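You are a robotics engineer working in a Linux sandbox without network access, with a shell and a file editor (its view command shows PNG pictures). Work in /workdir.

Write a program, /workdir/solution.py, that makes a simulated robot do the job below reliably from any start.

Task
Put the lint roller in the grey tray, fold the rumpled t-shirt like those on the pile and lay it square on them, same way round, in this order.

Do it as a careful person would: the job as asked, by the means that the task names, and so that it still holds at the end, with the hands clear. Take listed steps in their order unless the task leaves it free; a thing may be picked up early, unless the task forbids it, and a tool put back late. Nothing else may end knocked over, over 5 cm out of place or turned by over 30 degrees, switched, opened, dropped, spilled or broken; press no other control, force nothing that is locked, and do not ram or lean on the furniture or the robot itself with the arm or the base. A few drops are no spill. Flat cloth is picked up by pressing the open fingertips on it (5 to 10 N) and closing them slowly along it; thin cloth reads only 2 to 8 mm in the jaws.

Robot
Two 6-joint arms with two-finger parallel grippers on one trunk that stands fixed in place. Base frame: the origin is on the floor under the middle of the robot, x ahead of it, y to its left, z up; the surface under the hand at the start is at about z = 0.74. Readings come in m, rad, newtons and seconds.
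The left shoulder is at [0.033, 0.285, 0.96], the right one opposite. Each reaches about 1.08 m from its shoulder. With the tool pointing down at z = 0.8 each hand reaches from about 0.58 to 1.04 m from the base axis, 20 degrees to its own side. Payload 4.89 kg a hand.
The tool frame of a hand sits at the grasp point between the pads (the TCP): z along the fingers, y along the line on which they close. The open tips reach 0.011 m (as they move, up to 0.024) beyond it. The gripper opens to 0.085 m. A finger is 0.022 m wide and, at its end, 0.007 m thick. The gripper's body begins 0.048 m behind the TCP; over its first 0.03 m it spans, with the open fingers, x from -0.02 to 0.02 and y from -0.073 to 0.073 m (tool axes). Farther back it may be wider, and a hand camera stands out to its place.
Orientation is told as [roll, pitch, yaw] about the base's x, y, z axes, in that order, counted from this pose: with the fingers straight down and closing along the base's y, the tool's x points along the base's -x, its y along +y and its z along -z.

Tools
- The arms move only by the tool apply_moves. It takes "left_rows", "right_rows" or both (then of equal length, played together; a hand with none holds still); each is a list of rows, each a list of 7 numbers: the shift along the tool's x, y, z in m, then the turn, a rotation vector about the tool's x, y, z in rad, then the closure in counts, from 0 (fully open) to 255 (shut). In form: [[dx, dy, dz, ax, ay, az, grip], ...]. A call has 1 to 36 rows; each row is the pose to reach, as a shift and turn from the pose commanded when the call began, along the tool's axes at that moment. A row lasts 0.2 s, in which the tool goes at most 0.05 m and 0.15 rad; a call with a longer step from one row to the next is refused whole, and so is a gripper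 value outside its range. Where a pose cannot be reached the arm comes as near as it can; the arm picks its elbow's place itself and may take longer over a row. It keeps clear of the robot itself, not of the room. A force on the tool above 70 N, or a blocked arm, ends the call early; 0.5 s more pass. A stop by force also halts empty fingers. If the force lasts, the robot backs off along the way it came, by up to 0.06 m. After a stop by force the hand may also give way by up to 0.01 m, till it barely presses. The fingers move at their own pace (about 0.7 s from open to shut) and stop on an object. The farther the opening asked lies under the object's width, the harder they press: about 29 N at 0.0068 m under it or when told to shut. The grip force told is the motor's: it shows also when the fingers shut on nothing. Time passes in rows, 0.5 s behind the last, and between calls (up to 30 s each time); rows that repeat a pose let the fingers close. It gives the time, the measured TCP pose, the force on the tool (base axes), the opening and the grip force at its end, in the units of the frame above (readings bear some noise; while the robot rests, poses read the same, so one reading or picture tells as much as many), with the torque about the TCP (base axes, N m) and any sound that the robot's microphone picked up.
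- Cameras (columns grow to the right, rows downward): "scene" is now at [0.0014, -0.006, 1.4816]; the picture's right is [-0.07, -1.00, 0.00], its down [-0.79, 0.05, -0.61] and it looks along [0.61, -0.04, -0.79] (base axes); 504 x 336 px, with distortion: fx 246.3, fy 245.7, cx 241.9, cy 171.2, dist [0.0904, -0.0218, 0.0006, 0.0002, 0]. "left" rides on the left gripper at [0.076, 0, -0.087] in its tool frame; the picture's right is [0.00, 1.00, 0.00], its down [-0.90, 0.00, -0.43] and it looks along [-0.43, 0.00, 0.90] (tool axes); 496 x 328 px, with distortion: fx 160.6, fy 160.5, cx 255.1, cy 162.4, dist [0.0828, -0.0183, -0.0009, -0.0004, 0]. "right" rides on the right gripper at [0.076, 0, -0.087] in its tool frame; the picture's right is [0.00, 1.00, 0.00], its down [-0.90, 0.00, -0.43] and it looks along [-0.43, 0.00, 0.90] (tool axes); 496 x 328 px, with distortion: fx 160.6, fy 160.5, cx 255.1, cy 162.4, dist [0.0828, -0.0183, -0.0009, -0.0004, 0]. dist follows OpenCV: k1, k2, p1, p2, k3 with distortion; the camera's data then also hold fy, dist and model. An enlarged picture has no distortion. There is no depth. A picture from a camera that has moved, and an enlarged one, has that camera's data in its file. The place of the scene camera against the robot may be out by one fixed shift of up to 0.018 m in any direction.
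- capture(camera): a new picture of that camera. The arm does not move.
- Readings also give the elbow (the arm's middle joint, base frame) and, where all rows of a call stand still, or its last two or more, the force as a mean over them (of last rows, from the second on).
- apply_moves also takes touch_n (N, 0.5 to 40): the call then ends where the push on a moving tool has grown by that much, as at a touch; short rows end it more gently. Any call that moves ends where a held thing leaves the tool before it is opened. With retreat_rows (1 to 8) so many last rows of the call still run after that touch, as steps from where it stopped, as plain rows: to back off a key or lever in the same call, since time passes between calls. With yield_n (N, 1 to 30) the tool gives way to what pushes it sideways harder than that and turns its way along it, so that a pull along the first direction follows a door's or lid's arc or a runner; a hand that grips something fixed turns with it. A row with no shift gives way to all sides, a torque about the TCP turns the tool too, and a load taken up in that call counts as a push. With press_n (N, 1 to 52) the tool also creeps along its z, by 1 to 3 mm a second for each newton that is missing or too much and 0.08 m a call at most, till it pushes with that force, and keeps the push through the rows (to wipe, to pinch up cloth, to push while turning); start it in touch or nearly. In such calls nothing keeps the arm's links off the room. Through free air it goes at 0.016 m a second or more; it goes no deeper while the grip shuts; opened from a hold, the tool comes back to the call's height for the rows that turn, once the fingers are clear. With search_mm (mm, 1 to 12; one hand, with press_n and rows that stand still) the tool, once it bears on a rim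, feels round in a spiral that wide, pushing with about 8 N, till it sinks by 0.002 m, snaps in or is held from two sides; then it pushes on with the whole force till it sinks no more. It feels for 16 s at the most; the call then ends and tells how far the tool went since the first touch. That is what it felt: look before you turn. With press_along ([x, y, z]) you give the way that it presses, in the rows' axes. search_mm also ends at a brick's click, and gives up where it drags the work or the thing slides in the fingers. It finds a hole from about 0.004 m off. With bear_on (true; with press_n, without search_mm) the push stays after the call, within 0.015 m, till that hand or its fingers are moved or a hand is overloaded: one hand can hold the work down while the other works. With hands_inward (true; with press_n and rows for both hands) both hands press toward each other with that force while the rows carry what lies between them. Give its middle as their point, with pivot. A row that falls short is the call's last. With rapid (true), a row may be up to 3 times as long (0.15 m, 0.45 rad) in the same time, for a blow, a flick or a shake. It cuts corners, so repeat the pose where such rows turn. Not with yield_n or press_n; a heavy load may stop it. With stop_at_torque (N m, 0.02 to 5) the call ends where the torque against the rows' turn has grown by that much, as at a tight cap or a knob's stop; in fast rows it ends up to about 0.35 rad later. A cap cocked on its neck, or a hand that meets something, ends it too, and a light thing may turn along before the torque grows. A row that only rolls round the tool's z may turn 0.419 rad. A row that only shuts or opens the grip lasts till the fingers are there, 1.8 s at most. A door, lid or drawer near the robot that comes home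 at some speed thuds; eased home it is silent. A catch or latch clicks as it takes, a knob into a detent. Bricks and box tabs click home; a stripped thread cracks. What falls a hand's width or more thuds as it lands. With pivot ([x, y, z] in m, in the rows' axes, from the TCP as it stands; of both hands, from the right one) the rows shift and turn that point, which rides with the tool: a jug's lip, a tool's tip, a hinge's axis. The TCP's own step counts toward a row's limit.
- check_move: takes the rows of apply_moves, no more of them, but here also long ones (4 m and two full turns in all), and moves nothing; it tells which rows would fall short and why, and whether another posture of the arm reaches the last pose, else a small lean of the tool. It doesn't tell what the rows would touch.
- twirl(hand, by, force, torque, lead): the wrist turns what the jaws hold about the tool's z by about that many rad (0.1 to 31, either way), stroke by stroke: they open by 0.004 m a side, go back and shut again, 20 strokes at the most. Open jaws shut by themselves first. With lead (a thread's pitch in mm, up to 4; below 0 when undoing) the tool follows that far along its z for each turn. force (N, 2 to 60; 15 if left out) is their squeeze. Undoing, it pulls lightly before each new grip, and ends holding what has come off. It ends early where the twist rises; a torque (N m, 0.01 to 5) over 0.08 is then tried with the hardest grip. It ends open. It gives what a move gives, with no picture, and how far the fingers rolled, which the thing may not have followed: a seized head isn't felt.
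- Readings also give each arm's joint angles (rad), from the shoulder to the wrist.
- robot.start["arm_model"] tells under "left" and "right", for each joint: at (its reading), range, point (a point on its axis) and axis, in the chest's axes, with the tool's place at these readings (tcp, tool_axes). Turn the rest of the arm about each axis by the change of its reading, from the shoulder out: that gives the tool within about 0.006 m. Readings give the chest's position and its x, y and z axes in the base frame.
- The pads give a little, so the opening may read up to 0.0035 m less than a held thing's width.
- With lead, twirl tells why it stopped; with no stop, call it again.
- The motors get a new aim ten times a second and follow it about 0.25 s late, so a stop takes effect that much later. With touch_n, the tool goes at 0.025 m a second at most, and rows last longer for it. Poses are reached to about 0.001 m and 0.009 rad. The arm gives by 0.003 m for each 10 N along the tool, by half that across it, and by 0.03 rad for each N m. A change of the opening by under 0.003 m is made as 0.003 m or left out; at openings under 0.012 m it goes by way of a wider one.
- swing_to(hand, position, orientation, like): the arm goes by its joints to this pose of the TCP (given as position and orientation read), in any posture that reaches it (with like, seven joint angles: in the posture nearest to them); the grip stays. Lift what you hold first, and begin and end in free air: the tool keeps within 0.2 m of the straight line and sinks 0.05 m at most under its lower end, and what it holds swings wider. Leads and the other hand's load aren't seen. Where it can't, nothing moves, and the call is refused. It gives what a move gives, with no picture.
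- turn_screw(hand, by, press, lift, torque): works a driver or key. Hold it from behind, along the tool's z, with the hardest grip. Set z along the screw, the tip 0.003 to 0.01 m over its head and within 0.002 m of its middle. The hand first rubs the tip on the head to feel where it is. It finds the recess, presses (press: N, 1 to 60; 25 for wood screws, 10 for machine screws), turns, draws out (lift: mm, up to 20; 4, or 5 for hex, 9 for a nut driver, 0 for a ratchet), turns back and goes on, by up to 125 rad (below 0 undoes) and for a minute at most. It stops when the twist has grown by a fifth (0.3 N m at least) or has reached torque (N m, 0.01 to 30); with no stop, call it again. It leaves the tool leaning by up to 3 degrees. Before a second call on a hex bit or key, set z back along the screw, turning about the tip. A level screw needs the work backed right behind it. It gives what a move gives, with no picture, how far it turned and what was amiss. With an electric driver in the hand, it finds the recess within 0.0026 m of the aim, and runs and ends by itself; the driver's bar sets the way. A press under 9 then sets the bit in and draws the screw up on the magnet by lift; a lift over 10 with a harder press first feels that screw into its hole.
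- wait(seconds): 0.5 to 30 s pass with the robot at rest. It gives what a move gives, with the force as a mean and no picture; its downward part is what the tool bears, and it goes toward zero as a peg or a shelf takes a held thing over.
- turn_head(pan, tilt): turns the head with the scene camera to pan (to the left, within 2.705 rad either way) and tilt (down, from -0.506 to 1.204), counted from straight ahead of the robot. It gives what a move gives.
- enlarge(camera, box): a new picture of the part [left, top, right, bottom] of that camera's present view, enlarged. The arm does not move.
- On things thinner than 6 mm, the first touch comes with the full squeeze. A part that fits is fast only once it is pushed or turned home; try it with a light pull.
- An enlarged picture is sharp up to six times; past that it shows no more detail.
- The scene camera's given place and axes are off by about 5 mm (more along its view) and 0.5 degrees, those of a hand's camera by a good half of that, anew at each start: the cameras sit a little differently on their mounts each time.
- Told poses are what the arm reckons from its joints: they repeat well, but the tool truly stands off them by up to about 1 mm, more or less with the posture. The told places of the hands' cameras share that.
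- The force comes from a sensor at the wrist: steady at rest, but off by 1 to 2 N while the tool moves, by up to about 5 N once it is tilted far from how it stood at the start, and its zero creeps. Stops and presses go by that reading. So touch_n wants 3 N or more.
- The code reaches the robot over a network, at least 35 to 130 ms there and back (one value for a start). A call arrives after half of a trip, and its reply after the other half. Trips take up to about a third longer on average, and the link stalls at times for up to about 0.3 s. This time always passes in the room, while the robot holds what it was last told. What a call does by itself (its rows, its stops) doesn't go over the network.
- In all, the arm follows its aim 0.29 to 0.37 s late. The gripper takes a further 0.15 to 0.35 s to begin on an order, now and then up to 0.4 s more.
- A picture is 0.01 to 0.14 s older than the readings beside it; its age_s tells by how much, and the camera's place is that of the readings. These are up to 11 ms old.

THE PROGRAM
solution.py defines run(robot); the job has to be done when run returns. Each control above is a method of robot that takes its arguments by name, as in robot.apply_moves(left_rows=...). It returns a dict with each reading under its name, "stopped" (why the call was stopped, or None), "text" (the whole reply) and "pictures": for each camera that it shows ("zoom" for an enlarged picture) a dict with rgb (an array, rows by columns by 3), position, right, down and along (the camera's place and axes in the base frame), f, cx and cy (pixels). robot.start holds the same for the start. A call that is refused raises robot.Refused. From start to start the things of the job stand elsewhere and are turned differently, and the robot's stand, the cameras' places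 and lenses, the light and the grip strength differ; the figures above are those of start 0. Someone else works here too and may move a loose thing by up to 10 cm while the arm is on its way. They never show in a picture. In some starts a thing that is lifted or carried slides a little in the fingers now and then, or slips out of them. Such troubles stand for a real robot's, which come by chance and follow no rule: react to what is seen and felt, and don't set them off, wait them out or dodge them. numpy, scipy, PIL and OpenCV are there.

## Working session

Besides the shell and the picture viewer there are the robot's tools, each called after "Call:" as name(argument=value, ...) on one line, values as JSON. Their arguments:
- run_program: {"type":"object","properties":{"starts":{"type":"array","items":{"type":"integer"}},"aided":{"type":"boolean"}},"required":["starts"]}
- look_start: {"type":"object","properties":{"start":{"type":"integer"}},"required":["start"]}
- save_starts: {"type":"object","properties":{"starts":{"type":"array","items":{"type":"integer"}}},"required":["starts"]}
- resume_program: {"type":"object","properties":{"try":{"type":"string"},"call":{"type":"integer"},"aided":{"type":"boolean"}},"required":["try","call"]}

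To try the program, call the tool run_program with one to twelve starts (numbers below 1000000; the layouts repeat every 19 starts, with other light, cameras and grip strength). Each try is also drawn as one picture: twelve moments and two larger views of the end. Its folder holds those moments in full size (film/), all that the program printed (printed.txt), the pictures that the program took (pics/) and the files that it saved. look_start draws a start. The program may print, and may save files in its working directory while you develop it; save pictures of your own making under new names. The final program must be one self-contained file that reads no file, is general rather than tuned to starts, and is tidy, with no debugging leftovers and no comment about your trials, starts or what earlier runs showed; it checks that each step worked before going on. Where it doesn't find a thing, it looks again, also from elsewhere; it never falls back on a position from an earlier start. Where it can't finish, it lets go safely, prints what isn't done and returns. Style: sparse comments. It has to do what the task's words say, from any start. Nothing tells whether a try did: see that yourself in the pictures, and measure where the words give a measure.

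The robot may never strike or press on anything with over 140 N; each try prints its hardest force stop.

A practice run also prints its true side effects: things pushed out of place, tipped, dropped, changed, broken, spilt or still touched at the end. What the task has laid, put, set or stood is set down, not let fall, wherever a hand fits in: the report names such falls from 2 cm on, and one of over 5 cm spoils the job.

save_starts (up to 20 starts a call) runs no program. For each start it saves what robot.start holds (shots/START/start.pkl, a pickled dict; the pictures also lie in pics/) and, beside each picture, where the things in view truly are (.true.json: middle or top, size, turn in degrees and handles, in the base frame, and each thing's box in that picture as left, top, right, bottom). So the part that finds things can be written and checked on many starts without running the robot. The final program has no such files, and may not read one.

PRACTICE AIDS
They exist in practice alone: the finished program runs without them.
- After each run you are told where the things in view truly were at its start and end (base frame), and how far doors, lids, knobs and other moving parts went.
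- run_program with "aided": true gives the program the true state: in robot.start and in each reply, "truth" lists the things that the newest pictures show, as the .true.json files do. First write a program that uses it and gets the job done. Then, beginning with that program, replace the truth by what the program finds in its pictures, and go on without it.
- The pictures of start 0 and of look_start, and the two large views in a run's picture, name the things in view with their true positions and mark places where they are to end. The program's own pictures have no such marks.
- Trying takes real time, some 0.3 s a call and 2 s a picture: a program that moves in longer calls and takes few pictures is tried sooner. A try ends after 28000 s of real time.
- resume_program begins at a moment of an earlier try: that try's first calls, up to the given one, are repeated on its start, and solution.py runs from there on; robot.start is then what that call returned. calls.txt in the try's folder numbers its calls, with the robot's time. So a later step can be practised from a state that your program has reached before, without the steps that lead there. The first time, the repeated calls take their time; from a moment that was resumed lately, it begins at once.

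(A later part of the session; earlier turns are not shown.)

Call:
run_program(starts=[381,400,419,438,457,476,385,404,423,442,461,480], aided=true)

```text
start 381: the program ran to its end; ended at 64 s after 38 calls; force stops 0; side effects: none; picture: runs/021_start381/film.png
truly, at the start (base frame, m): lint roller middle [0.811, -0.42, 0.766], turned 7.0 degrees; grey tray top [0.785, 0.15, 0.744], turned 0.0 degrees; blue work t-shirt middle [0.728, -0.141, 0.781], its own corners (two of the hem, then the upper outer ends) [[0.601, -0.076, 0.742], [0.731, -0.123, 0.741], [0.63, -0.203, 0.743], [0.673, -0.052, 0.741]], the middle of its top edge [0.865, -0.174, 0.749], 13% lying open; grey tray middle [0.785, 0.15, 0.755], turned 0.0 degrees
truly, at the end (base frame, m): lint roller middle [0.783, 0.13, 0.77], turned -1.0 degrees; grey tray top [0.785, 0.146, 0.744], turned -1.0 degrees; blue work t-shirt middle [0.728, -0.141, 0.781], its own corners (two of the hem, then the upper outer ends) [[0.601, -0.076, 0.742], [0.731, -0.123, 0.741], [0.63, -0.203, 0.743], [0.673, -0.052, 0.741]], the middle of its top edge [0.865, -0.174, 0.749], 13% lying open; folded blue t-shirt middle [0.847, -0.692, 0.769], turned -92.0 degrees; folded blue t-shirt middle [0.865, -0.696, 0.749], turned -93.0 degrees

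start 400: the program ran to its end; ended at 65 s after 38 calls; force stops 0; side effects: none; picture: runs/021_start400/film.png
truly, at the start (base frame, m): lint roller middle [0.811, -0.42, 0.766], turned 7.0 degrees; grey tray top [0.785, 0.15, 0.744], turned 0.0 degrees; blue work t-shirt middle [0.728, -0.142, 0.781], its own corners (two of the hem, then the upper outer ends) [[0.601, -0.076, 0.742], [0.731, -0.124, 0.741], [0.63, -0.203, 0.743], [0.673, -0.052, 0.741]], the middle of its top edge [0.865, -0.174, 0.749], 13% lying open; grey tray middle [0.785, 0.15, 0.755], turned 0.0 degrees; folded blue t-shirt middle [0.852, -0.692, 0.769], turned -92.0 degrees; folded blue t-shirt middle [0.869, -0.691, 0.749], turned -95.0 degrees
truly, at the end (base frame, m): lint roller middle [0.78, 0.145, 0.77], turned 0.0 degrees; grey tray top [0.785, 0.15, 0.744], turned 0.0 degrees; blue work t-shirt middle [0.728, -0.142, 0.781], its own corners (two of the hem, then the upper outer ends) [[0.601, -0.076, 0.742], [0.731, -0.124, 0.741], [0.63, -0.203, 0.743], [0.673, -0.052, 0.741]], the middle of its top edge [0.865, -0.174, 0.749], 13% lying open; folded blue t-shirt middle [0.841, -0.695, 0.769], turned -93.0 degrees; folded blue t-shirt middle [0.858, -0.699, 0.749], turned -94.0 degrees

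start 419: the program ran to its end; ended at 75 s after 45 calls; force stops 0; side effects: none; picture: runs/021_start419/film.png
truly, at the start (base frame, m): lint roller middle [0.811, -0.42, 0.766], turned 7.0 degrees; grey tray top [0.785, 0.15, 0.744], turned 0.0 degrees; blue work t-shirt middle [0.728, -0.141, 0.781], its own corners (two of the hem, then the upper outer ends) [[0.601, -0.076, 0.742], [0.731, -0.123, 0.741], [0.63, -0.203, 0.743], [0.673, -0.052, 0.741]], the middle of its top edge [0.865, -0.174, 0.749], 13% lying open; grey tray middle [0.785, 0.15, 0.755], turned 0.0 degrees
truly, at the end (base frame, m): lint roller middle [0.781, 0.142, 0.77], turned 1.0 degrees; grey tray top [0.785, 0.15, 0.744], turned 0.0 degrees; blue work t-shirt middle [0.728, -0.147, 0.779], its own corners (two of the hem, then the upper outer ends) [[0.601, -0.076, 0.742], [0.732, -0.125, 0.742], [0.63, -0.204, 0.742], [0.673, -0.052, 0.741]], the middle of its top edge [0.865, -0.174, 0.75], 13% lying open; folded blue t-shirt middle [0.837, -0.692, 0.769], turned -92.0 degrees; folded blue t-shirt middle [0.855, -0.695, 0.749], turned -93.0 degrees

start 438: the program ran to its end; ended at 76 s after 45 calls; force stops 0; side effects: none; picture: runs/021_start438/film.png
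truly, at the start (base frame, m): lint roller middle [0.811, -0.42, 0.766], turned 7.0 degrees; grey tray top [0.785, 0.15, 0.744], turned 0.0 degrees; blue work t-shirt middle [0.728, -0.141, 0.781], its own corners (two of the hem, then the upper outer ends) [[0.601, -0.076, 0.742], [0.731, -0.123, 0.741], [0.63, -0.203, 0.743], [0.673, -0.052, 0.741]], the middle of its top edge [0.865, -0.174, 0.749], 13% lying open; grey tray middle [0.785, 0.15, 0.755], turned 0.0 degrees
truly, at the end (base frame, m): lint roller middle [0.778, 0.144, 0.77], turned 0.0 degrees; grey tray top [0.785, 0.15, 0.744], turned 0.0 degrees; blue work t-shirt middle [0.728, -0.143, 0.78], its own corners (two of the hem, then the upper outer ends) [[0.601, -0.076, 0.742], [0.731, -0.124, 0.741], [0.63, -0.203, 0.743], [0.673, -0.052, 0.741]], the middle of its top edge [0.865, -0.174, 0.75], 13% lying open; folded blue t-shirt middle [0.839, -0.697, 0.769], turned -91.0 degrees; folded blue t-shirt middle [0.858, -0.7, 0.749], turned -94.0 degrees

start 457: the program ran to its end; ended at 75 s after 45 calls; force stops 0; side effects: none; picture: runs/021_start457/film.png
truly, at the start (base frame, m): lint roller middle [0.811, -0.42, 0.766], turned 7.0 degrees; grey tray top [0.785, 0.15, 0.744], turned 0.0 degrees; blue work t-shirt middle [0.728, -0.142, 0.781], its own corners (two of the hem, then the upper outer ends) [[0.601, -0.076, 0.742], [0.731, -0.124, 0.741], [0.63, -0.203, 0.743], [0.673, -0.052, 0.741]], the middle of its top edge [0.865, -0.174, 0.749], 13% lying open; grey tray middle [0.785, 0.15, 0.755], turned 0.0 degrees
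truly, at the end (base frame, m): lint roller middle [0.785, 0.142, 0.77], turned 0.0 degrees; grey tray top [0.785, 0.15, 0.744], turned 0.0 degrees; blue work t-shirt middle [0.727, -0.154, 0.778], its own corners (two of the hem, then the upper outer ends) [[0.601, -0.076, 0.742], [0.731, -0.129, 0.742], [0.629, -0.213, 0.744], [0.673, -0.052, 0.741]], the middle of its top edge [0.865, -0.175, 0.75], 14% lying open; folded blue t-shirt middle [0.835, -0.697, 0.769], turned -91.0 degrees; folded blue t-shirt middle [0.856, -0.699, 0.749], turned -93.0 degrees

start 476: the program ran to its end; ended at 67 s after 38 calls; force stops 0; side effects: none; picture: runs/021_start476/film.png
truly, at the start (base frame, m): lint roller middle [0.811, -0.42, 0.766], turned 7.0 degrees; grey tray top [0.785, 0.15, 0.744], turned 0.0 degrees; blue work t-shirt middle [0.728, -0.141, 0.781], its own corners (two of the hem, then the upper outer ends) [[0.601, -0.076, 0.742], [0.731, -0.123, 0.741], [0.63, -0.203, 0.743], [0.673, -0.052, 0.741]], the middle of its top edge [0.865, -0.174, 0.749], 13% lying open
truly, at the end (base frame, m): lint roller middle [0.781, 0.146, 0.77], turned -1.0 degrees; grey tray top [0.785, 0.15, 0.744], turned 0.0 degrees; blue work t-shirt middle [0.728, -0.141, 0.781], its own corners (two of the hem, then the upper outer ends) [[0.601, -0.076, 0.742], [0.731, -0.123, 0.741], [0.63, -0.203, 0.743], [0.673, -0.052, 0.741]], the middle of its top edge [0.865, -0.174, 0.749], 13% lying open; folded blue t-shirt middle [0.856, -0.695, 0.769], turned -92.0 degrees; folded blue t-shirt middle [0.874, -0.697, 0.749], turned -93.0 degrees

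start 385: the program ran to its end; ended at 81 s after 45 calls; force stops 0; side effects: none; picture: runs/021_start385/film.png
truly, at the start (base frame, m): lint roller middle [0.789, -0.33, 0.766], turned -22.0 degrees; grey tray top [0.635, 0.2, 0.744], turned 0.0 degrees; blue work t-shirt middle [0.665, -0.124, 0.781], its own corners (two of the hem, then the upper outer ends) [[0.56, -0.028, 0.742], [0.673, -0.107, 0.741], [0.555, -0.158, 0.743], [0.635, -0.023, 0.741]], the middle of its top edge [0.789, -0.19, 0.749], 13% lying open; grey tray middle [0.635, 0.2, 0.755], turned 0.0 degrees; folded blue t-shirt middle [0.735, -0.635, 0.769], turned -90.0 degrees; folded blue t-shirt middle [0.752, -0.631, 0.749], turned -93.0 degrees
truly, at the end (base frame, m): lint roller middle [0.633, 0.202, 0.77], turned 0.0 degrees; grey tray top [0.635, 0.2, 0.744], turned 0.0 degrees; blue work t-shirt middle [0.665, -0.124, 0.781], its own corners (two of the hem, then the upper outer ends) [[0.56, -0.028, 0.742], [0.673, -0.107, 0.741], [0.555, -0.158, 0.743], [0.635, -0.023, 0.741]], the middle of its top edge [0.789, -0.19, 0.749], 13% lying open; grey tray middle [0.635, 0.2, 0.755], turned 0.0 degrees

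start 404: the program ran to its end; ended at 94 s after 54 calls; force stops 0; side effects: none; picture: runs/021_start404/film.png
truly, at the start (base frame, m): lint roller middle [0.789, -0.33, 0.766], turned -22.0 degrees; grey tray top [0.635, 0.2, 0.744], turned 0.0 degrees; blue work t-shirt middle [0.665, -0.124, 0.781], its own corners (two of the hem, then the upper outer ends) [[0.56, -0.028, 0.742], [0.673, -0.107, 0.741], [0.555, -0.158, 0.743], [0.635, -0.023, 0.741]], the middle of its top edge [0.789, -0.19, 0.749], 13% lying open; grey tray middle [0.635, 0.2, 0.755], turned 0.0 degrees; folded blue t-shirt middle [0.735, -0.635, 0.769], turned -90.0 degrees; folded blue t-shirt middle [0.752, -0.631, 0.749], turned -93.0 degrees
truly, at the end (base frame, m): lint roller middle [0.632, 0.2, 0.77], turned 0.0 degrees; grey tray top [0.635, 0.2, 0.744], turned 0.0 degrees; blue work t-shirt middle [0.664, -0.129, 0.779], its own corners (two of the hem, then the upper outer ends) [[0.56, -0.028, 0.742], [0.673, -0.109, 0.742], [0.554, -0.161, 0.743], [0.635, -0.023, 0.741]], the middle of its top edge [0.789, -0.191, 0.75], 13% lying open; grey tray middle [0.635, 0.2, 0.755], turned 0.0 degrees
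Trying the lint roller again: the lint roller is no longer there

start 423: the program ran to its end; ended at 80 s after 45 calls; force stops 0; side effects: none; picture: runs/021_start423/film.png
truly, at the start (base frame, m): lint roller middle [0.789, -0.33, 0.766], turned -22.0 degrees; grey tray top [0.635, 0.2, 0.744], turned 0.0 degrees; blue work t-shirt middle [0.665, -0.124, 0.781], its own corners (two of the hem, then the upper outer ends) [[0.56, -0.028, 0.742], [0.673, -0.107, 0.741], [0.555, -0.158, 0.743], [0.635, -0.023, 0.741]], the middle of its top edge [0.789, -0.19, 0.749], 13% lying open; grey tray middle [0.635, 0.2, 0.755], turned 0.0 degrees; folded blue t-shirt middle [0.735, -0.635, 0.769], turned -90.0 degrees; folded blue t-shirt middle [0.752, -0.631, 0.749], turned -93.0 degrees
truly, at the end (base frame, m): lint roller middle [0.625, 0.196, 0.77], turned 0.0 degrees; grey tray top [0.635, 0.2, 0.744], turned 0.0 degrees; blue work t-shirt middle [0.66, -0.147, 0.775], its own corners (two of the hem, then the upper outer ends) [[0.559, -0.028, 0.742], [0.665, -0.124, 0.741], [0.55, -0.191, 0.744], [0.635, -0.023, 0.741]], the middle of its top edge [0.791, -0.194, 0.75], 15% lying open; grey tray middle [0.635, 0.2, 0.755], turned 0.0 degrees
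solution.py:1700: RuntimeWarning: invalid value encountered in arccos
  job.go(*job.halving_swing(take, lay, 1), first); note('swung', [np.arccos(-job.hands.R[h][2, 2]) for h in HANDS])
solution.py:1701: RuntimeWarning: invalid value encountered in arccos
  job.go(legs[0], job.abreast(lay, 0.02, 0.14)); note('laid', [np.arccos(-job.hands.R[h][2, 2]) for h in HANDS])

start 442: the program ran to its end; ended at 79 s after 46 calls; force stops 0; side effects: none; picture: runs/021_start442/film.png
truly, at the start (base frame, m): lint roller middle [0.789, -0.331, 0.766], turned -22.0 degrees; grey tray top [0.635, 0.2, 0.744], turned 0.0 degrees; blue work t-shirt middle [0.665, -0.124, 0.781], its own corners (two of the hem, then the upper outer ends) [[0.56, -0.028, 0.742], [0.673, -0.108, 0.741], [0.555, -0.159, 0.743], [0.635, -0.024, 0.741]], the middle of its top edge [0.789, -0.191, 0.749], 13% lying open; grey tray middle [0.635, 0.2, 0.755], turned 0.0 degrees
truly, at the end (base frame, m): lint roller middle [0.629, 0.199, 0.77], turned 0.0 degrees; grey tray top [0.635, 0.2, 0.744], turned 0.0 degrees; blue work t-shirt middle [0.657, -0.166, 0.773], its own corners (two of the hem, then the upper outer ends) [[0.558, -0.026, 0.742], [0.654, -0.142, 0.741], [0.547, -0.224, 0.745], [0.635, -0.024, 0.741]], the middle of its top edge [0.792, -0.195, 0.75], 17% lying open; grey tray middle [0.635, 0.2, 0.755], turned 0.0 degrees

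start 461: the program ran to its end; ended at 82 s after 45 calls; force stops 0; side effects: none; picture: runs/021_start461/film.png
truly, at the start (base frame, m): lint roller middle [0.789, -0.33, 0.766], turned -22.0 degrees; grey tray top [0.635, 0.2, 0.744], turned 0.0 degrees; blue work t-shirt middle [0.665, -0.124, 0.781], its own corners (two of the hem, then the upper outer ends) [[0.56, -0.028, 0.742], [0.673, -0.107, 0.741], [0.555, -0.158, 0.743], [0.635, -0.023, 0.741]], the middle of its top edge [0.789, -0.19, 0.749], 13% lying open; grey tray middle [0.635, 0.2, 0.755], turned 0.0 degrees; folded blue t-shirt middle [0.735, -0.635, 0.769], turned -90.0 degrees; folded blue t-shirt middle [0.752, -0.631, 0.749], turned -93.0 degrees
truly, at the end (base frame, m): lint roller middle [0.634, 0.196, 0.77], turned 0.0 degrees; grey tray top [0.635, 0.2, 0.744], turned 0.0 degrees; blue work t-shirt middle [0.664, -0.126, 0.779], its own corners (two of the hem, then the upper outer ends) [[0.56, -0.028, 0.742], [0.673, -0.108, 0.741], [0.555, -0.158, 0.743], [0.635, -0.023, 0.741]], the middle of its top edge [0.789, -0.191, 0.75], 13% lying open; grey tray middle [0.635, 0.2, 0.755], turned 0.0 degrees

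start 480: the program ran to its end; ended at 80 s after 45 calls; force stops 0; side effects: none; picture: runs/021_start480/film.png
truly, at the start (base frame, m): lint roller middle [0.789, -0.33, 0.766], turned -22.0 degrees; grey tray top [0.635, 0.2, 0.744], turned 0.0 degrees; blue work t-shirt middle [0.665, -0.124, 0.781], its own corners (two of the hem, then the upper outer ends) [[0.56, -0.028, 0.742], [0.673, -0.107, 0.741], [0.555, -0.158, 0.743], [0.635, -0.023, 0.741]], the middle of its top edge [0.789, -0.19, 0.749], 13% lying open; grey tray middle [0.635, 0.2, 0.755], turned 0.0 degrees; folded blue t-shirt middle [0.735, -0.635, 0.769], turned -90.0 degrees; folded blue t-shirt middle [0.752, -0.631, 0.749], turned -93.0 degrees
truly, at the end (base frame, m): lint roller middle [0.627, 0.196, 0.77], turned 0.0 degrees; grey tray top [0.635, 0.2, 0.744], turned 0.0 degrees; blue work t-shirt middle [0.665, -0.125, 0.78], its own corners (two of the hem, then the upper outer ends) [[0.56, -0.028, 0.742], [0.673, -0.107, 0.741], [0.555, -0.158, 0.743], [0.635, -0.023, 0.741]], the middle of its top edge [0.789, -0.191, 0.75], 13% lying open; grey tray middle [0.635, 0.2, 0.755], turned 0.0 degrees
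```

```bash
cd /workdir && for s in 381 400 419 438 457 476 385 404 423 442 461 480; do echo "== $s"; grep -E "variant|want|push|pile|back|check|swung|laid|TROUBLE" runs/021_start$s/log.txt | cut -c1-220; done
```

```text
== 381
# pile [0.846 -0.691] 0.348 0.273 -2.461 0.778 [-0.016 0.029] 74.72 [[[0.852 -0.691 0.769] -92] [[0.869 -0.691 0.749] -95]]
# variant 0 0.300
# want [0.857 -0.431]
# push 0.260 -0.000 0.000 0.085
# pile [0.853 -0.426] 0.349 0.271 0.274 0.778 [-0.017 0.031] 74.52 [[[0.859 -0.426 0.769] -90] [[0.876 -0.430 0.749] -92]]
# back
# push 0.264 0.017 0.000 0.085
# pile [0.841 -0.693] 0.349 0.271 -1.741 0.778 [-0.016 0.031] 74 [[[0.847 -0.692 0.769] -92] [[0.865 -0.696 0.749] -93]]
== 400
# pile [0.847 -0.692] 0.350 0.274 -2.547 0.779 [-0.017 0.030] 73.52 [[[0.852 -0.692 0.769] -92] [[0.869 -0.691 0.749] -95]]
# variant -0.100 0.300
# want [0.832 -0.431]
# push 0.260 -0.100 0.030 0.085
# pile [0.838 -0.431] 0.351 0.272 -0.717 0.779 [-0.017 0.032] 73.4 [[[0.842 -0.429 0.769] -91] [[0.859 -0.433 0.749] -92]]
# back
# push 0.261 0.079 0.000 0.085
# pile [0.836 -0.696] 0.350 0.272 -2.539 0.779 [-0.017 0.032] 73.52 [[[0.841 -0.695 0.769] -93] [[0.858 -0.699 0.749] -94]]
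== 419
# pile [0.846 -0.689] 0.350 0.274 -2.525 0.778 [-0.017 0.030] 74.68 [[[0.852 -0.691 0.769] -92] [[0.869 -0.691 0.749] -95]]
# variant -0.200 0.300
# want [0.806 -0.427]
# push 0.100 -0.200 0.060 0.085
# pile [0.830 -0.586] 0.352 0.273 -0.423 0.778 [-0.018 0.031] 74.44 [[[0.835 -0.587 0.769] -91] [[0.852 -0.591 0.749] -93]]
# push 0.158 -0.196 0.000 0.085
# pile [0.813 -0.422] 0.352 0.273 -0.073 0.778 [-0.018 0.031] 74.28 [[[0.818 -0.423 0.769] -90] [[0.835 -0.426 0.749] -92]]
# back
# push 0.265 0.170 0.000 0.085
# pile [0.832 -0.691] 0.351 0.272 -1.593 0.778 [-0.017 0.031] 74.36 [[[0.837 -0.692 0.769] -92] [[0.855 -0.695 0.749] -93]]
== 438
# pile [0.850 -0.692] 0.348 0.272 -2.686 0.779 [-0.017 0.030] 72.12 [[[0.852 -0.691 0.769] -92] [[0.869 -0.691 0.749] -95]]
# variant -0.200 0.500
# want [0.810 -0.430]
# push 0.100 -0.200 0.120 0.084
# pile [0.839 -0.591] 0.348 0.270 -2.223 0.779 [-0.017 0.031] 72.08 [[[0.841 -0.589 0.769] -92] [[0.860 -0.596 0.749] -95]]
# push 0.160 -0.220 0.000 0.085
# pile [0.817 -0.427] 0.349 0.270 0.307 0.779 [-0.019 0.031] 72.2 [[[0.818 -0.425 0.769] -90] [[0.837 -0.429 0.749] -92]]
# back
# push 0.263 0.173 0.000 0.085
# pile [0.837 -0.698] 0.348 0.271 -1.342 0.779 [-0.017 0.031] 72 [[[0.839 -0.697 0.769] -91] [[0.858 -0.700 0.749] -94]]
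== 457
# pile [0.846 -0.694] 0.350 0.275 -2.374 0.779 [-0.017 0.030] 73.64 [[[0.852 -0.692 0.769] -92] [[0.869 -0.691 0.749] -95]]
# variant -0.300 0.400
# want [0.779 -0.431]
# push 0.100 -0.300 0.150 0.067
# pile [0.830 -0.593] 0.353 0.273 -3.209 0.779 [-0.018 0.032] 74.16 [[[0.834 -0.590 0.769] -93] [[0.854 -0.600 0.749] -96]]
# push 0.160 -0.320 0.000 0.085
# pile [0.793 -0.431] 0.353 0.273 0.645 0.779 [-0.019 0.031] 74.08 [[[0.796 -0.428 0.769] -90] [[0.817 -0.432 0.749] -92]]
# back
# push 0.260 0.248 0.000 0.085
# pile [0.830 -0.700] 0.351 0.273 -0.711 0.779 [-0.017 0.031] 74.2 [[[0.835 -0.697 0.769] -91] [[0.856 -0.699 0.749] -93]]
== 476
# pile [0.846 -0.693] 0.352 0.275 -2.161 0.778 [-0.017 0.030] 75.16 [[[0.852 -0.691 0.769] -92] [[0.869 -0.691 0.749] -95]]
# variant 0.200 0.500
# want [0.908 -0.435]
# push 0.260 0.200 0.000 0.085
# pile [0.891 -0.436] 0.352 0.273 0.789 0.778 [-0.017 0.031] 74.96 [[[0.897 -0.434 0.769] -90] [[0.913 -0.438 0.749] -92]]
# back
# push 0.258 -0.137 0.000 0.085
# pile [0.850 -0.697] 0.352 0.274 -1.126 0.778 [-0.016 0.031] 75.12 [[[0.856 -0.695 0.769] -92] [[0.874 -0.697 0.749] -93]]
== 385
# pile [0.731 -0.633] 0.349 0.272 -0.391 0.778 [-0.018 0.030] 73.32 [[[0.735 -0.635 0.769] -90] [[0.752 -0.631 0.749] -93]]
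# variant 0 0.300
# want [0.732 -0.413]
# push 0.220 0.000 0.000 0.085
# pile [0.728 -0.406] 0.349 0.269 2.027 0.778 [-0.018 0.032] 73.32 [[[0.732 -0.407 0.769] -88] [[0.747 -0.408 0.749] -90]]
# back
# push 0.226 0.019 0.000 0.085
# pile [0.725 -0.637] 0.349 0.270 -0.265 0.778 [-0.018 0.031] 72.76 [[[0.729 -0.638 0.769] -90] [[0.746 -0.638 0.749] -91]]
# check 0.020 every row is in reach
# check 0.006 every row is in reach
# swung [0.520 0.000]
# check 0.010 every row is in reach
# laid [0.080 0.297]
== 404
# pile [0.730 -0.637] 0.354 0.276 0.187 0.778 [-0.018 0.031] 76.64 [[[0.735 -0.635 0.769] -90] [[0.752 -0.631 0.749] -93]]
# TROUBLE the lint roller is no longer there
# variant -0.100 0.300
# want [0.707 -0.418]
# push 0.220 -0.100 0.000 0.085
# pile [0.707 -0.421] 0.354 0.274 3.226 0.778 [-0.018 0.032] 77.48 [[[0.712 -0.418 0.769] -87] [[0.728 -0.418 0.749] -89]]
# back
# push 0.216 0.104 0.000 0.085
# pile [0.721 -0.643] 0.354 0.275 1.538 0.778 [-0.018 0.032] 76.76 [[[0.726 -0.639 0.769] -89] [[0.744 -0.638 0.749] -91]]
# check 0.021 every row is in reach
# check 0.009 every row is in reach
# swung [0.280 0.000]
# check 0.008 every row is in reach
# laid [0.000 0.160]
== 423
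# pile [0.732 -0.633] 0.352 0.274 -0.405 0.779 [-0.019 0.031] 72.92 [[[0.735 -0.635 0.769] -90] [[0.752 -0.631 0.749] -93]]
# variant -0.200 0.300
# want [0.690 -0.413]
# push 0.220 -0.200 0.000 0.085
# pile [0.699 -0.412] 0.351 0.272 1.137 0.779 [-0.018 0.032] 73.52 [[[0.702 -0.413 0.769] -89] [[0.719 -0.413 0.749] -90]]
# back
# push 0.221 0.156 0.000 0.085
# pile [0.725 -0.635] 0.351 0.272 -0.001 0.779 [-0.019 0.032] 72.32 [[[0.727 -0.635 0.769] -90] [[0.745 -0.635 0.749] -91]]
# check 0.013 every row is in reach
# check 0.010 every row is in reach
# swung [0.200 nan]
# check 0.013 every row is in reach
# laid [nan 0.375]
== 442
# pile [0.735 -0.634] 0.349 0.272 -0.293 0.778 [-0.019 0.030] 71.96 [[[0.734 -0.635 0.769] -90] [[0.751 -0.632 0.749] -93]]
# variant -0.200 0.500
# want [0.692 -0.413]
# push 0.220 -0.200 0.000 0.085
# pile [0.695 -0.411] 0.349 0.270 1.756 0.778 [-0.018 0.031] 72.04 [[[0.694 -0.410 0.769] -88] [[0.711 -0.410 0.749] -90]]
# back
# push 0.223 0.186 0.000 0.085
# pile [0.725 -0.638] 0.349 0.270 0.079 0.778 [-0.018 0.031] 71.52 [[[0.724 -0.638 0.769] -90] [[0.743 -0.639 0.749] -91]]
# check 0.009 every row is in reach
# check 0.004 right hand would fall short: row 7, 8, 9, 10 (row 7: the arm would meet the other arm; short by 0.035 m and 0.07 rad; another posture of the arm reach
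# check 0.020 every row is in reach
# swung [0.400 0.000]
# check 0.007 every row is in reach
# laid [0.000 0.300]
== 461
# pile [0.730 -0.632] 0.349 0.272 -0.118 0.779 [-0.018 0.030] 70.32 [[[0.735 -0.635 0.769] -90] [[0.752 -0.631 0.749] -93]]
# variant -0.300 0.400
# want [0.665 -0.412]
# push 0.220 -0.300 0.000 0.085
# pile [0.677 -0.407] 0.348 0.270 1.717 0.779 [-0.018 0.032] 69.88 [[[0.681 -0.409 0.769] -89] [[0.698 -0.409 0.749] -90]]
# back
# push 0.224 0.242 0.000 0.085
# pile [0.721 -0.635] 0.349 0.270 0.389 0.779 [-0.018 0.032] 70.12 [[[0.725 -0.637 0.769] -90] [[0.743 -0.637 0.749] -91]]
# check 0.018 every row is in reach
# check 0.004 every row is in reach
# swung [0.440 0.000]
# check 0.007 every row is in reach
# laid [0.000 0.240]
== 480
# pile [0.733 -0.633] 0.348 0.271 -0.144 0.779 [-0.018 0.030] 71.96 [[[0.735 -0.635 0.769] -90] [[0.752 -0.631 0.749] -93]]
# variant 0.200 0.500
# want [0.778 -0.413]
# push 0.220 0.200 0.000 0.085
# pile [0.768 -0.407] 0.348 0.268 2.349 0.779 [-0.019 0.031] 71.64 [[[0.768 -0.408 0.769] -88] [[0.781 -0.409 0.749] -90]]
# back
# push 0.226 -0.150 0.000 0.085
# pile [0.734 -0.635] 0.347 0.269 0.446 0.779 [-0.018 0.031] 71.36 [[[0.735 -0.636 0.769] -90] [[0.751 -0.636 0.749] -91]]
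# check 0.015 every row is in reach
# check 0.015 every row is in reach
# swung [0.240 0.000]
# check 0.016 every row is in reach
# laid [0.000 0.300]
```

```bash
cd /workdir && cat src/a_geom.py src/b_motion.py src/c_view.py
```

```text
"""Lint roller into the tray; then spread the t-shirt, fold it and lay it on the pile."""
import itertools

import numpy as np
import cv2
from scipy import ndimage, optimize
from scipy.spatial.transform import Rotation

HANDS = ('left', 'right')
SIDE = {'left': 1, 'right': -1}
OTHER = {'left': 'right', 'right': 'left'}
UP = np.array([0.0, 0.0, 1.0])
DOWNWARD = np.diag([-1.0, 1.0, -1.0])
OPEN, SHUT = 0.085, 0.0


class Trouble(Exception):
    """A step did not work out."""


class OutOfReach(Trouble):
    """A step cannot be begun as the shirt lies."""


# ---------------------------------------------------------------- geometry

def unit(v):
    v = np.asarray(v, float)
    return v / max(np.linalg.norm(v), 1e-9)


def norm(v):
    return float(np.linalg.norm(v))


def at(xy, z):
    return np.array([xy[0], xy[1], z], float)


def heading(v):
    return float(np.arctan2(v[1], v[0]))


def along(angle):
    return np.array([np.cos(angle), np.sin(angle)])


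def across(v):
    return np.array([-v[1], v[0]])


def wrap(angle, period=2 * np.pi):
    return (angle + period / 2) % period - period / 2


def rotation(rotvec):
    return cv2.Rodrigues(np.asarray(rotvec, float))[0]


def rotvec(matrix):
    return Rotation.from_matrix(matrix).as_rotvec()


def tool(yaw=0.0, lean=0.0):
    """Fingers down, turned by yaw, then leaning toward that heading about the closing line."""
    return rotation([0, 0, yaw]) @ rotation([0, -lean, 0]) @ DOWNWARD


def tip_length(opening):
    """How far the fingertips reach beyond the TCP."""
    return 0.024 - 0.057 * (1 - np.sqrt(1 - ((opening / 2 - 0.006) / 0.057) ** 2))


def fingertip_depth(R, opening):
    """How far below the TCP the fingertips' lowest edge lies."""
    return -tip_length(opening) * R[2, 2] + 0.011 * abs(R[2, 0]) + (opening / 2 + 0.007) * abs(R[2, 1])


class Arm:
    """Closed-form kinematics of one arm, elbow up."""

    def __init__(self, hand, start):
        model = start['arm_model'][hand]
        point = np.array(model['point']) + start['chest position']
        self.side = SIDE[hand]
        self.base = point[0]
        self.limits = np.array(model['range'])[[0, 1, 3, 4, 5, 6]]
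        axis = np.array(model['axis'])

        def length(i, j):
            return norm(np.cross(point[j] - point[i], axis[i]))
        self.upper, self.fore = length(1, 3), length(3, 4)
        self.offset = abs((point[5] - point[0]) @ axis[1])
        tcp = np.array(model['tcp']) + start['chest position']
        self.hand = abs((tcp - point[5]) @ axis[6])
        self.wrist = abs((point[6] - point[5]) @ axis[5])

    def solve(self, p, R):
        """Joint angles, the links' end points and the reach to spare; None if out of range."""
        z = R[:, 2]
        centre = p - self.hand * z - self.base
        out = centre[0] ** 2 + centre[1] ** 2 - self.offset ** 2
        if out < 0.005:
            return None
        out = np.sqrt(out)
        pan = heading(centre) + self.side * np.arctan2(self.offset, out)
        e, n = at(along(pan), 0), at(across(along(pan)), 0)
        sideways = self.side * (z @ n)
        if abs(sideways) > 0.93:
            return None
        phi = np.arctan2(-z[2], z @ e)
        w = np.sin(phi) * e + np.cos(phi) * UP
        a, b = out - self.wrist * np.sin(phi), centre[2] - self.wrist * np.cos(phi)
        spare = self.upper + self.fore - np.hypot(a, b)
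        bend = (a * a + b * b - self.upper ** 2 - self.fore ** 2) / (2 * self.upper * self.fore)
        if abs(bend) > 0.998:
            return None
        elbow = np.arccos(bend)
        lift = np.arctan2(a, b) - np.arctan2(self.fore * np.sin(elbow), self.upper + self.fore * bend)
        x = R[:, 0]
        roll = np.arctan2(self.side * (x @ np.cross(z, w)), -x @ w)
        q = np.array([-self.side * pan, lift, elbow, lift + elbow + np.pi / 2 - phi,
                      np.pi / 2 + np.arcsin(sideways), roll])
        if np.any(q < self.limits[:, 0] + 0.05) or np.any(q > self.limits[:, 1] - 0.05):
            return None
        joint = self.upper * (np.sin(lift) * e + np.cos(lift) * UP)
        inward = -self.side * self.offset * n
        chain = [inward, joint + inward, joint, a * e + b * UP, a * e + b * UP + inward, centre]
        return q, np.array(chain + [p - 0.03 * z - self.base]) + self.base, spare

    def reaches(self, p, R, spare=0.012):
        found = self.solve(p, R)
        return found is not None and found[2] >= spare

    def within_roll(self, xy, yaw):
        """That yaw of the tool, cut to what the wrist can roll at this place."""
        pan = heading(xy - self.base[:2]) + self.side * self.offset / max(norm(xy - self.base[:2]), 0.3)
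        return pan + float(np.clip(yaw - pan, -2.8, 2.8))

    def lean_to_reach(self, p, R, most=2.2):
        """R, leaning outward just as far as the reach needs."""
        axis = at(across(unit((p - self.base)[:2])), 0)
        for spare in (0.025, 0.008):
            for lean in np.arange(0, most + 0.01, 0.04):
                leaning = rotation(-lean * axis) @ R
                if self.reaches(p, leaning, spare):
                    return leaning
        return None


# ---------------------------------------------------------------- motion

class Goal:
    """Where a hand is to go; what is None stays. R leans by itself where the reach needs it."""

    def __init__(self, p=None, R=None, opening=None):
        self.p = None if p is None else np.array(p, float)
        self.R, self.opening = R, opening


class Leg:
    """One straight stretch for one or both hands; pace is the longest step of a row."""

    def __init__(self, goals=None, pace=0.048, rows=1, **hands):
        self.goals, self.pace, self.rows = dict(goals or {}, **hands), pace, rows


FAST = 0.13
FREE_AIR = 0.85
LINK_RADII = (0.1, 0.07, 0.065, 0.056, 0.056, 0.056)
MARGINS = (0.008, 0.02, 0.035, 0.05, 0.07)


class Hands:
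    def __init__(self, robot):
        self.robot = robot
        self.now = robot.start
        self.arm = {h: Arm(h, robot.start) for h in HANDS}
        self.p, self.R, self.opening = {}, {}, {}
        for h in HANDS:
            self.sync(h)
            self.opening[h] = OPEN if self.gap(h) > 0.02 else SHUT
        self.wanted = dict(self.R)

    def pose(self, h):
        turn = Rotation.from_euler('xyz', self.now[h + '_orientation']).as_matrix()
        return np.array(self.now[h + '_position'], float), turn @ DOWNWARD

    def sync(self, h):
        self.p[h], self.R[h] = self.pose(h)

    def gap(self, h):
        return self.now[h + '_opening']

    def squeeze(self, h):
        return self.now[h + '_finger_force']

    def force(self, h):
        return np.array(self.now[h + '_force'], float)

    def holds(self, h):
        return self.squeeze(h) > 1.5 and self.gap(h) > 0.0012

    def clearance(self, poses):
        """The least room between the two arms at these poses."""
        balls = []
        for h in HANDS:
            found = self.arm[h].solve(*poses[h])
            if found is None:
                return -1.0
            balls.append(np.linspace(found[1][:-1], found[1][1:], 10, axis=1).reshape(-1, 3))
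        radii = np.repeat(LINK_RADII, 10)
        return float((np.linalg.norm(balls[0][:, None] - balls[1], axis=2) - radii[:, None] - radii).min())

    def posture(self, wanted, fixed, margin=MARGINS[0]):
        """Poses that lean from those wanted just as far as the reach and the margin to the other arm need."""
        poses = dict(fixed)
        for h, (p, R) in wanted.items():
            poses[h] = (p, self.arm[h].lean_to_reach(p, R))
            if poses[h][1] is None:
                raise Trouble(f'the {h} hand cannot reach {np.round(p, 2)}')
        room = self.clearance(poses)
        for _ in range(16):
            if room >= margin or not wanted:
                break
            tries = [{**poses, h: (poses[h][0], rotation(lean * at(along(way), 0)) @ poses[h][1])}
                     for h in wanted for way in np.arange(8) * np.pi / 4 for lean in (0.08, 0.3)[:1 + (room < -0.04)]]
            best = max(tries, key=self.clearance)
            if self.clearance(best) <= room:
                break
            poses, room = best, self.clearance(best)
        return poses

    def plan(self, legs, margin):
        """Rows as absolute poses for each hand, and the orientations wanted at the end."""
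        moving = [h for h in HANDS if any(h in leg.goals for leg in legs)]
        poses = {h: (self.p[h], self.R[h]) for h in HANDS}
        wanted, opening = dict(self.wanted), dict(self.opening)
        rows = {h: [] for h in moving}
        for leg in legs:
            goals = {h: leg.goals.get(h, Goal()) for h in moving}
            shift = {h: np.zeros(3) if goal.p is None else goal.p - poses[h][0] for h, goal in goals.items()}
            turn = {h: np.zeros(3) if goal.R is None else rotvec(wanted[h].T @ goal.R) for h, goal in goals.items()}
            widen = {h: 0 if goal.opening is None else goal.opening - opening[h] for h, goal in goals.items()}
            active = [h for h in moving if norm(shift[h]) + norm(turn[h]) > 1e-6]
            piece = 0.048 * (8 if margin == MARGINS[0] else 3)
            pieces = max(1, int(np.ceil(max(norm(shift[h]) for h in moving) / piece)))
            for _ in range(pieces):
                for h in active:
                    wanted[h] = wanted[h] @ rotation(turn[h] / pieces)
                to = self.posture({h: (poses[h][0] + shift[h] / pieces, wanted[h]) for h in active}, poses, margin)
                turns = {h: rotvec(poses[h][1].T @ to[h][1]) for h in moving}
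                turn_pace = 0.14 if leg.pace <= 0.05 else 0.3
                count = max([leg.rows] + [int(np.ceil(max(norm(shift[h]) / pieces / leg.pace,
                                                           norm(turns[h]) / turn_pace))) for h in moving])
                for h in moving:
                    p, R = poses[h]
                    rows[h] += [(p + u * shift[h] / pieces, R @ rotation(u * turns[h]),
                                 opening[h] + u * widen[h] / pieces) for u in np.arange(1, count + 1) / count]
                    opening[h] += widen[h] / pieces
                poses = to
        return rows, wanted

    def relative(self, rows):
        """Absolute poses as the arguments of a call."""
        return {h + '_rows': [[*map(float, self.R[h].T @ (p - self.p[h])), *map(float, rotvec(self.R[h].T @ R)),
                               float(np.clip(255 * (1 - opening / OPEN), 0, 255))] for p, R, opening in poses]
                for h, poses in rows.items()}

    def arms_meet(self, rows):
        """Where the arms come close on these rows, the robot is asked."""
        count = len(next(iter(rows.values())))
        room = [self.clearance({h: rows[h][i][:2] if h in rows else (self.p[h], self.R[h]) for h in HANDS}) for i in range(count)]
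        if min(room) > 0.06:
            return False
        asked = np.sort(np.argsort(room)[:36])
        try:
            reply = self.robot.check_move(**self.relative({h: [poses[i] for i in asked] for h, poses in rows.items()}))
        except self.robot.Refused:
            return min(room) < 0
        note('check', min(room), reply['text'][:150]) #D
        return 'other arm' in reply['text']

    def go(self, *legs, **options):
        """Play the legs. Returns True where a touch that was asked for ended them."""
        for margin in MARGINS:
            rows, wanted = self.plan(legs, margin)
            if not self.arms_meet(rows):
                break
        else:
            raise Trouble('the arms would meet')
        if any(leg.pace > 0.05 for leg in legs):
            options['rapid'] = True
        for first in range(0, len(next(iter(rows.values()))), 36):
            batch = {h: poses[first:first + 36] for h, poses in rows.items()}
            try:
                self.now = self.robot.apply_moves(**self.relative(batch), **options)
            except self.robot.Refused as refusal:
                raise Trouble(f'a move was refused: {refusal}')
            short = 'out of reach' in self.now['text']
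            for h, poses in batch.items():
                self.p[h], self.R[h], self.opening[h] = poses[-1]
                self.wanted[h] = wanted[h]
                off = norm(self.pose(h)[0] - self.p[h])
                if self.now['stopped'] or short or (off > 0.002 and self.p[h][2] > FREE_AIR):
                    self.sync(h)
                    short = short and (off > 0.01 or len(batch) > 1)
            if self.now['stopped'] and 'touch_n' in options and 'as was asked' in self.now['stopped']:
                return True
            if self.now['stopped'] or short:
                raise Trouble(self.now['stopped'] or 'a move fell short')
        return False


# ---------------------------------------------------------------- pictures

def project(picture, points):
    d = np.asarray(points, np.float32) - np.asarray(picture['position'], np.float32)
    axes = np.array([picture['right'], picture['down'], picture['along']], np.float32)
    x, y, z = np.moveaxis(d @ axes.T, -1, 0)
    z = np.maximum(z, 1e-3)
    x, y = np.clip(x / z, -2.2, 2.2), np.clip(y / z, -2.2, 2.2)
    if picture.get('dist') is not None:
        k1, k2, p1, p2, k3 = np.float32(picture['dist'])
        r2 = np.minimum(x * x + y * y, 3.2)
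        k = 1 + r2 * (k1 + r2 * (k2 + r2 * k3))
        x, y = (x * k + 2 * p1 * x * y + p2 * (r2 + 2 * x * x),
                y * k + p1 * (r2 + 2 * y * y) + 2 * p2 * x * y)
    return np.stack([picture['cx'] + picture['f'] * x, picture['cy'] + picture.get('fy', picture['f']) * y], -1)


class Grid:
    """A map of a level plane: rows run with x, columns with y."""

    def __init__(self, low, high, cell):
        self.low, self.cell = np.array(low, float), cell
        self.shape = tuple(np.ceil((np.array(high) - self.low) / cell).astype(int) + 1)
        self.xy = np.float32(self.low + cell * np.moveaxis(np.indices(self.shape), 0, -1))

    def pixels(self, xy):
        return ((np.asarray(xy) - self.low) / self.cell)[..., ::-1]

    def places(self, pixels):
        return self.low + self.cell * np.asarray(pixels, float)[..., ::-1]

    def fill(self, polygon):
        mask = np.zeros(self.shape, np.uint8)
        cv2.fillPoly(mask, [np.int32(np.round(16 * self.pixels(polygon)))], 1, shift=4)
        return mask > 0

    def disc(self, radius):
        size = 2 * max(1, int(round(radius / self.cell))) + 1
        return cv2.getStructuringElement(cv2.MORPH_ELLIPSE, (size, size))

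    def morph(self, mask, kind, radius):
        return cv2.morphologyEx(np.uint8(mask), kind, self.disc(radius)) > 0

    def blobs(self, mask, least):
        """Connected parts of at least that area, the largest first."""
        count, labels, stats, _ = cv2.connectedComponentsWithStats(np.uint8(mask))
        order = 1 + np.argsort(-stats[1:, cv2.CC_STAT_AREA])
        return [labels == i for i in order if stats[i, cv2.CC_STAT_AREA] * self.cell ** 2 >= least]

    def area(self, mask):
        return np.count_nonzero(mask) * self.cell ** 2

    def outline(self, mask):
        contours = cv2.findContours(np.uint8(mask), cv2.RETR_EXTERNAL, cv2.CHAIN_APPROX_NONE)[0]
        return self.places(max(contours, key=len)[:, 0])

    def view(self, picture, z):
        """The picture's colours on the plane at height z, and where they are valid."""
        uv = np.float32(project(picture, np.dstack([self.xy, np.full(self.shape, z, np.float32)])))
        rgb = cv2.remap(picture['rgb'], uv, None, cv2.INTER_LINEAR)
        seen = cv2.remap(np.uint8(~picture['hidden']), uv, None, cv2.INTER_NEAREST) > 0
        return rgb, seen


def tint(rgb):
    """Above 0 for blue, below 0 for wood, near 0 for grey and white."""
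    rgb = np.float32(rgb)
    return (rgb[..., 2] - rgb[..., 0]) / (rgb[..., 2] + rgb[..., 0] + 12)


def robot_mask(picture, hands):
    """Where the arms and grippers stand in a picture."""
    mask = np.zeros(picture['rgb'].shape[:2], np.uint8)
    balls = []
    for h in HANDS:
        p, R = hands.pose(h)
        found = hands.arm[h].solve(p, R)
        own = norm(p + R @ [0.076, 0, -0.087] - picture['position']) < 0.03
        if found is not None:
            chain = list(found[1][:-1]) + [p - 0.15 * R[:, 2]]
            for a, b, radius in zip(chain, chain[1:], (0.085, 0.075, 0.068, 0.062, 0.062, 0.055)):
                balls += [(a + u * (b - a), radius) for u in np.linspace(0, 1, 3 + int(norm(b - a) / 0.03))]
            balls += [(chain[5] - 0.04 * R[:, 2], 0.06), (chain[1] + 0.3 * (chain[1] - chain[2]), 0.08)]
        if not own:
            balls.append((p + R @ [0.07, 0, -0.095], 0.04))
        half = hands.gap(h) / 2
        tip = tip_length(2 * half)
        parts = [[(x, y, z) for x in (-0.03, 0.03) for y in (-0.04, 0.04) for z in (-0.15, -0.052)]]
        for s in (-1, 1):
            parts.append([(x, s * (half + y), z) for x in (-0.013, 0.013) for y in (-0.002, 0.012)
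                          for z in (tip + 0.002, tip - 0.045)])
            parts.append([(x, s * y, z) for x in (-0.021, 0.021)
                          for y, z in ((half - 0.002, tip - 0.04), (half + 0.03, tip - 0.042), (0.075, -0.07), (0, -0.085))])
        for part in parts:
            corners = p + np.array(part) @ R.T
            if np.any((corners - picture['position']) @ picture['along'] > 0.02):
                pairs = [a + u * (b - a) for a in corners for b in corners for u in (0.2, 0.4)]
                ahead = [q for q in pairs + list(corners) if (q - picture['position']) @ picture['along'] > 0.01]
                cv2.fillConvexPoly(mask, cv2.convexHull(np.int32(project(picture, np.array(ahead)))), 1)
    ring = np.array([along(a) for a in np.linspace(0, 2 * np.pi, 12, endpoint=False)])
    for centre, radius in balls:
        sight = centre - picture['position']
        if sight @ picture['along'] > 0.3 * norm(sight) and norm(sight) > 1.2 * radius:
            a = unit(np.cross(sight, picture['down']))
            rim = centre + 1.08 * radius * (ring[:, :1] * a + ring[:, 1:] * np.cross(unit(sight), a))
            cv2.fillConvexPoly(mask, cv2.convexHull(np.int32(project(picture, rim))), 1)
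    return mask > 0
```

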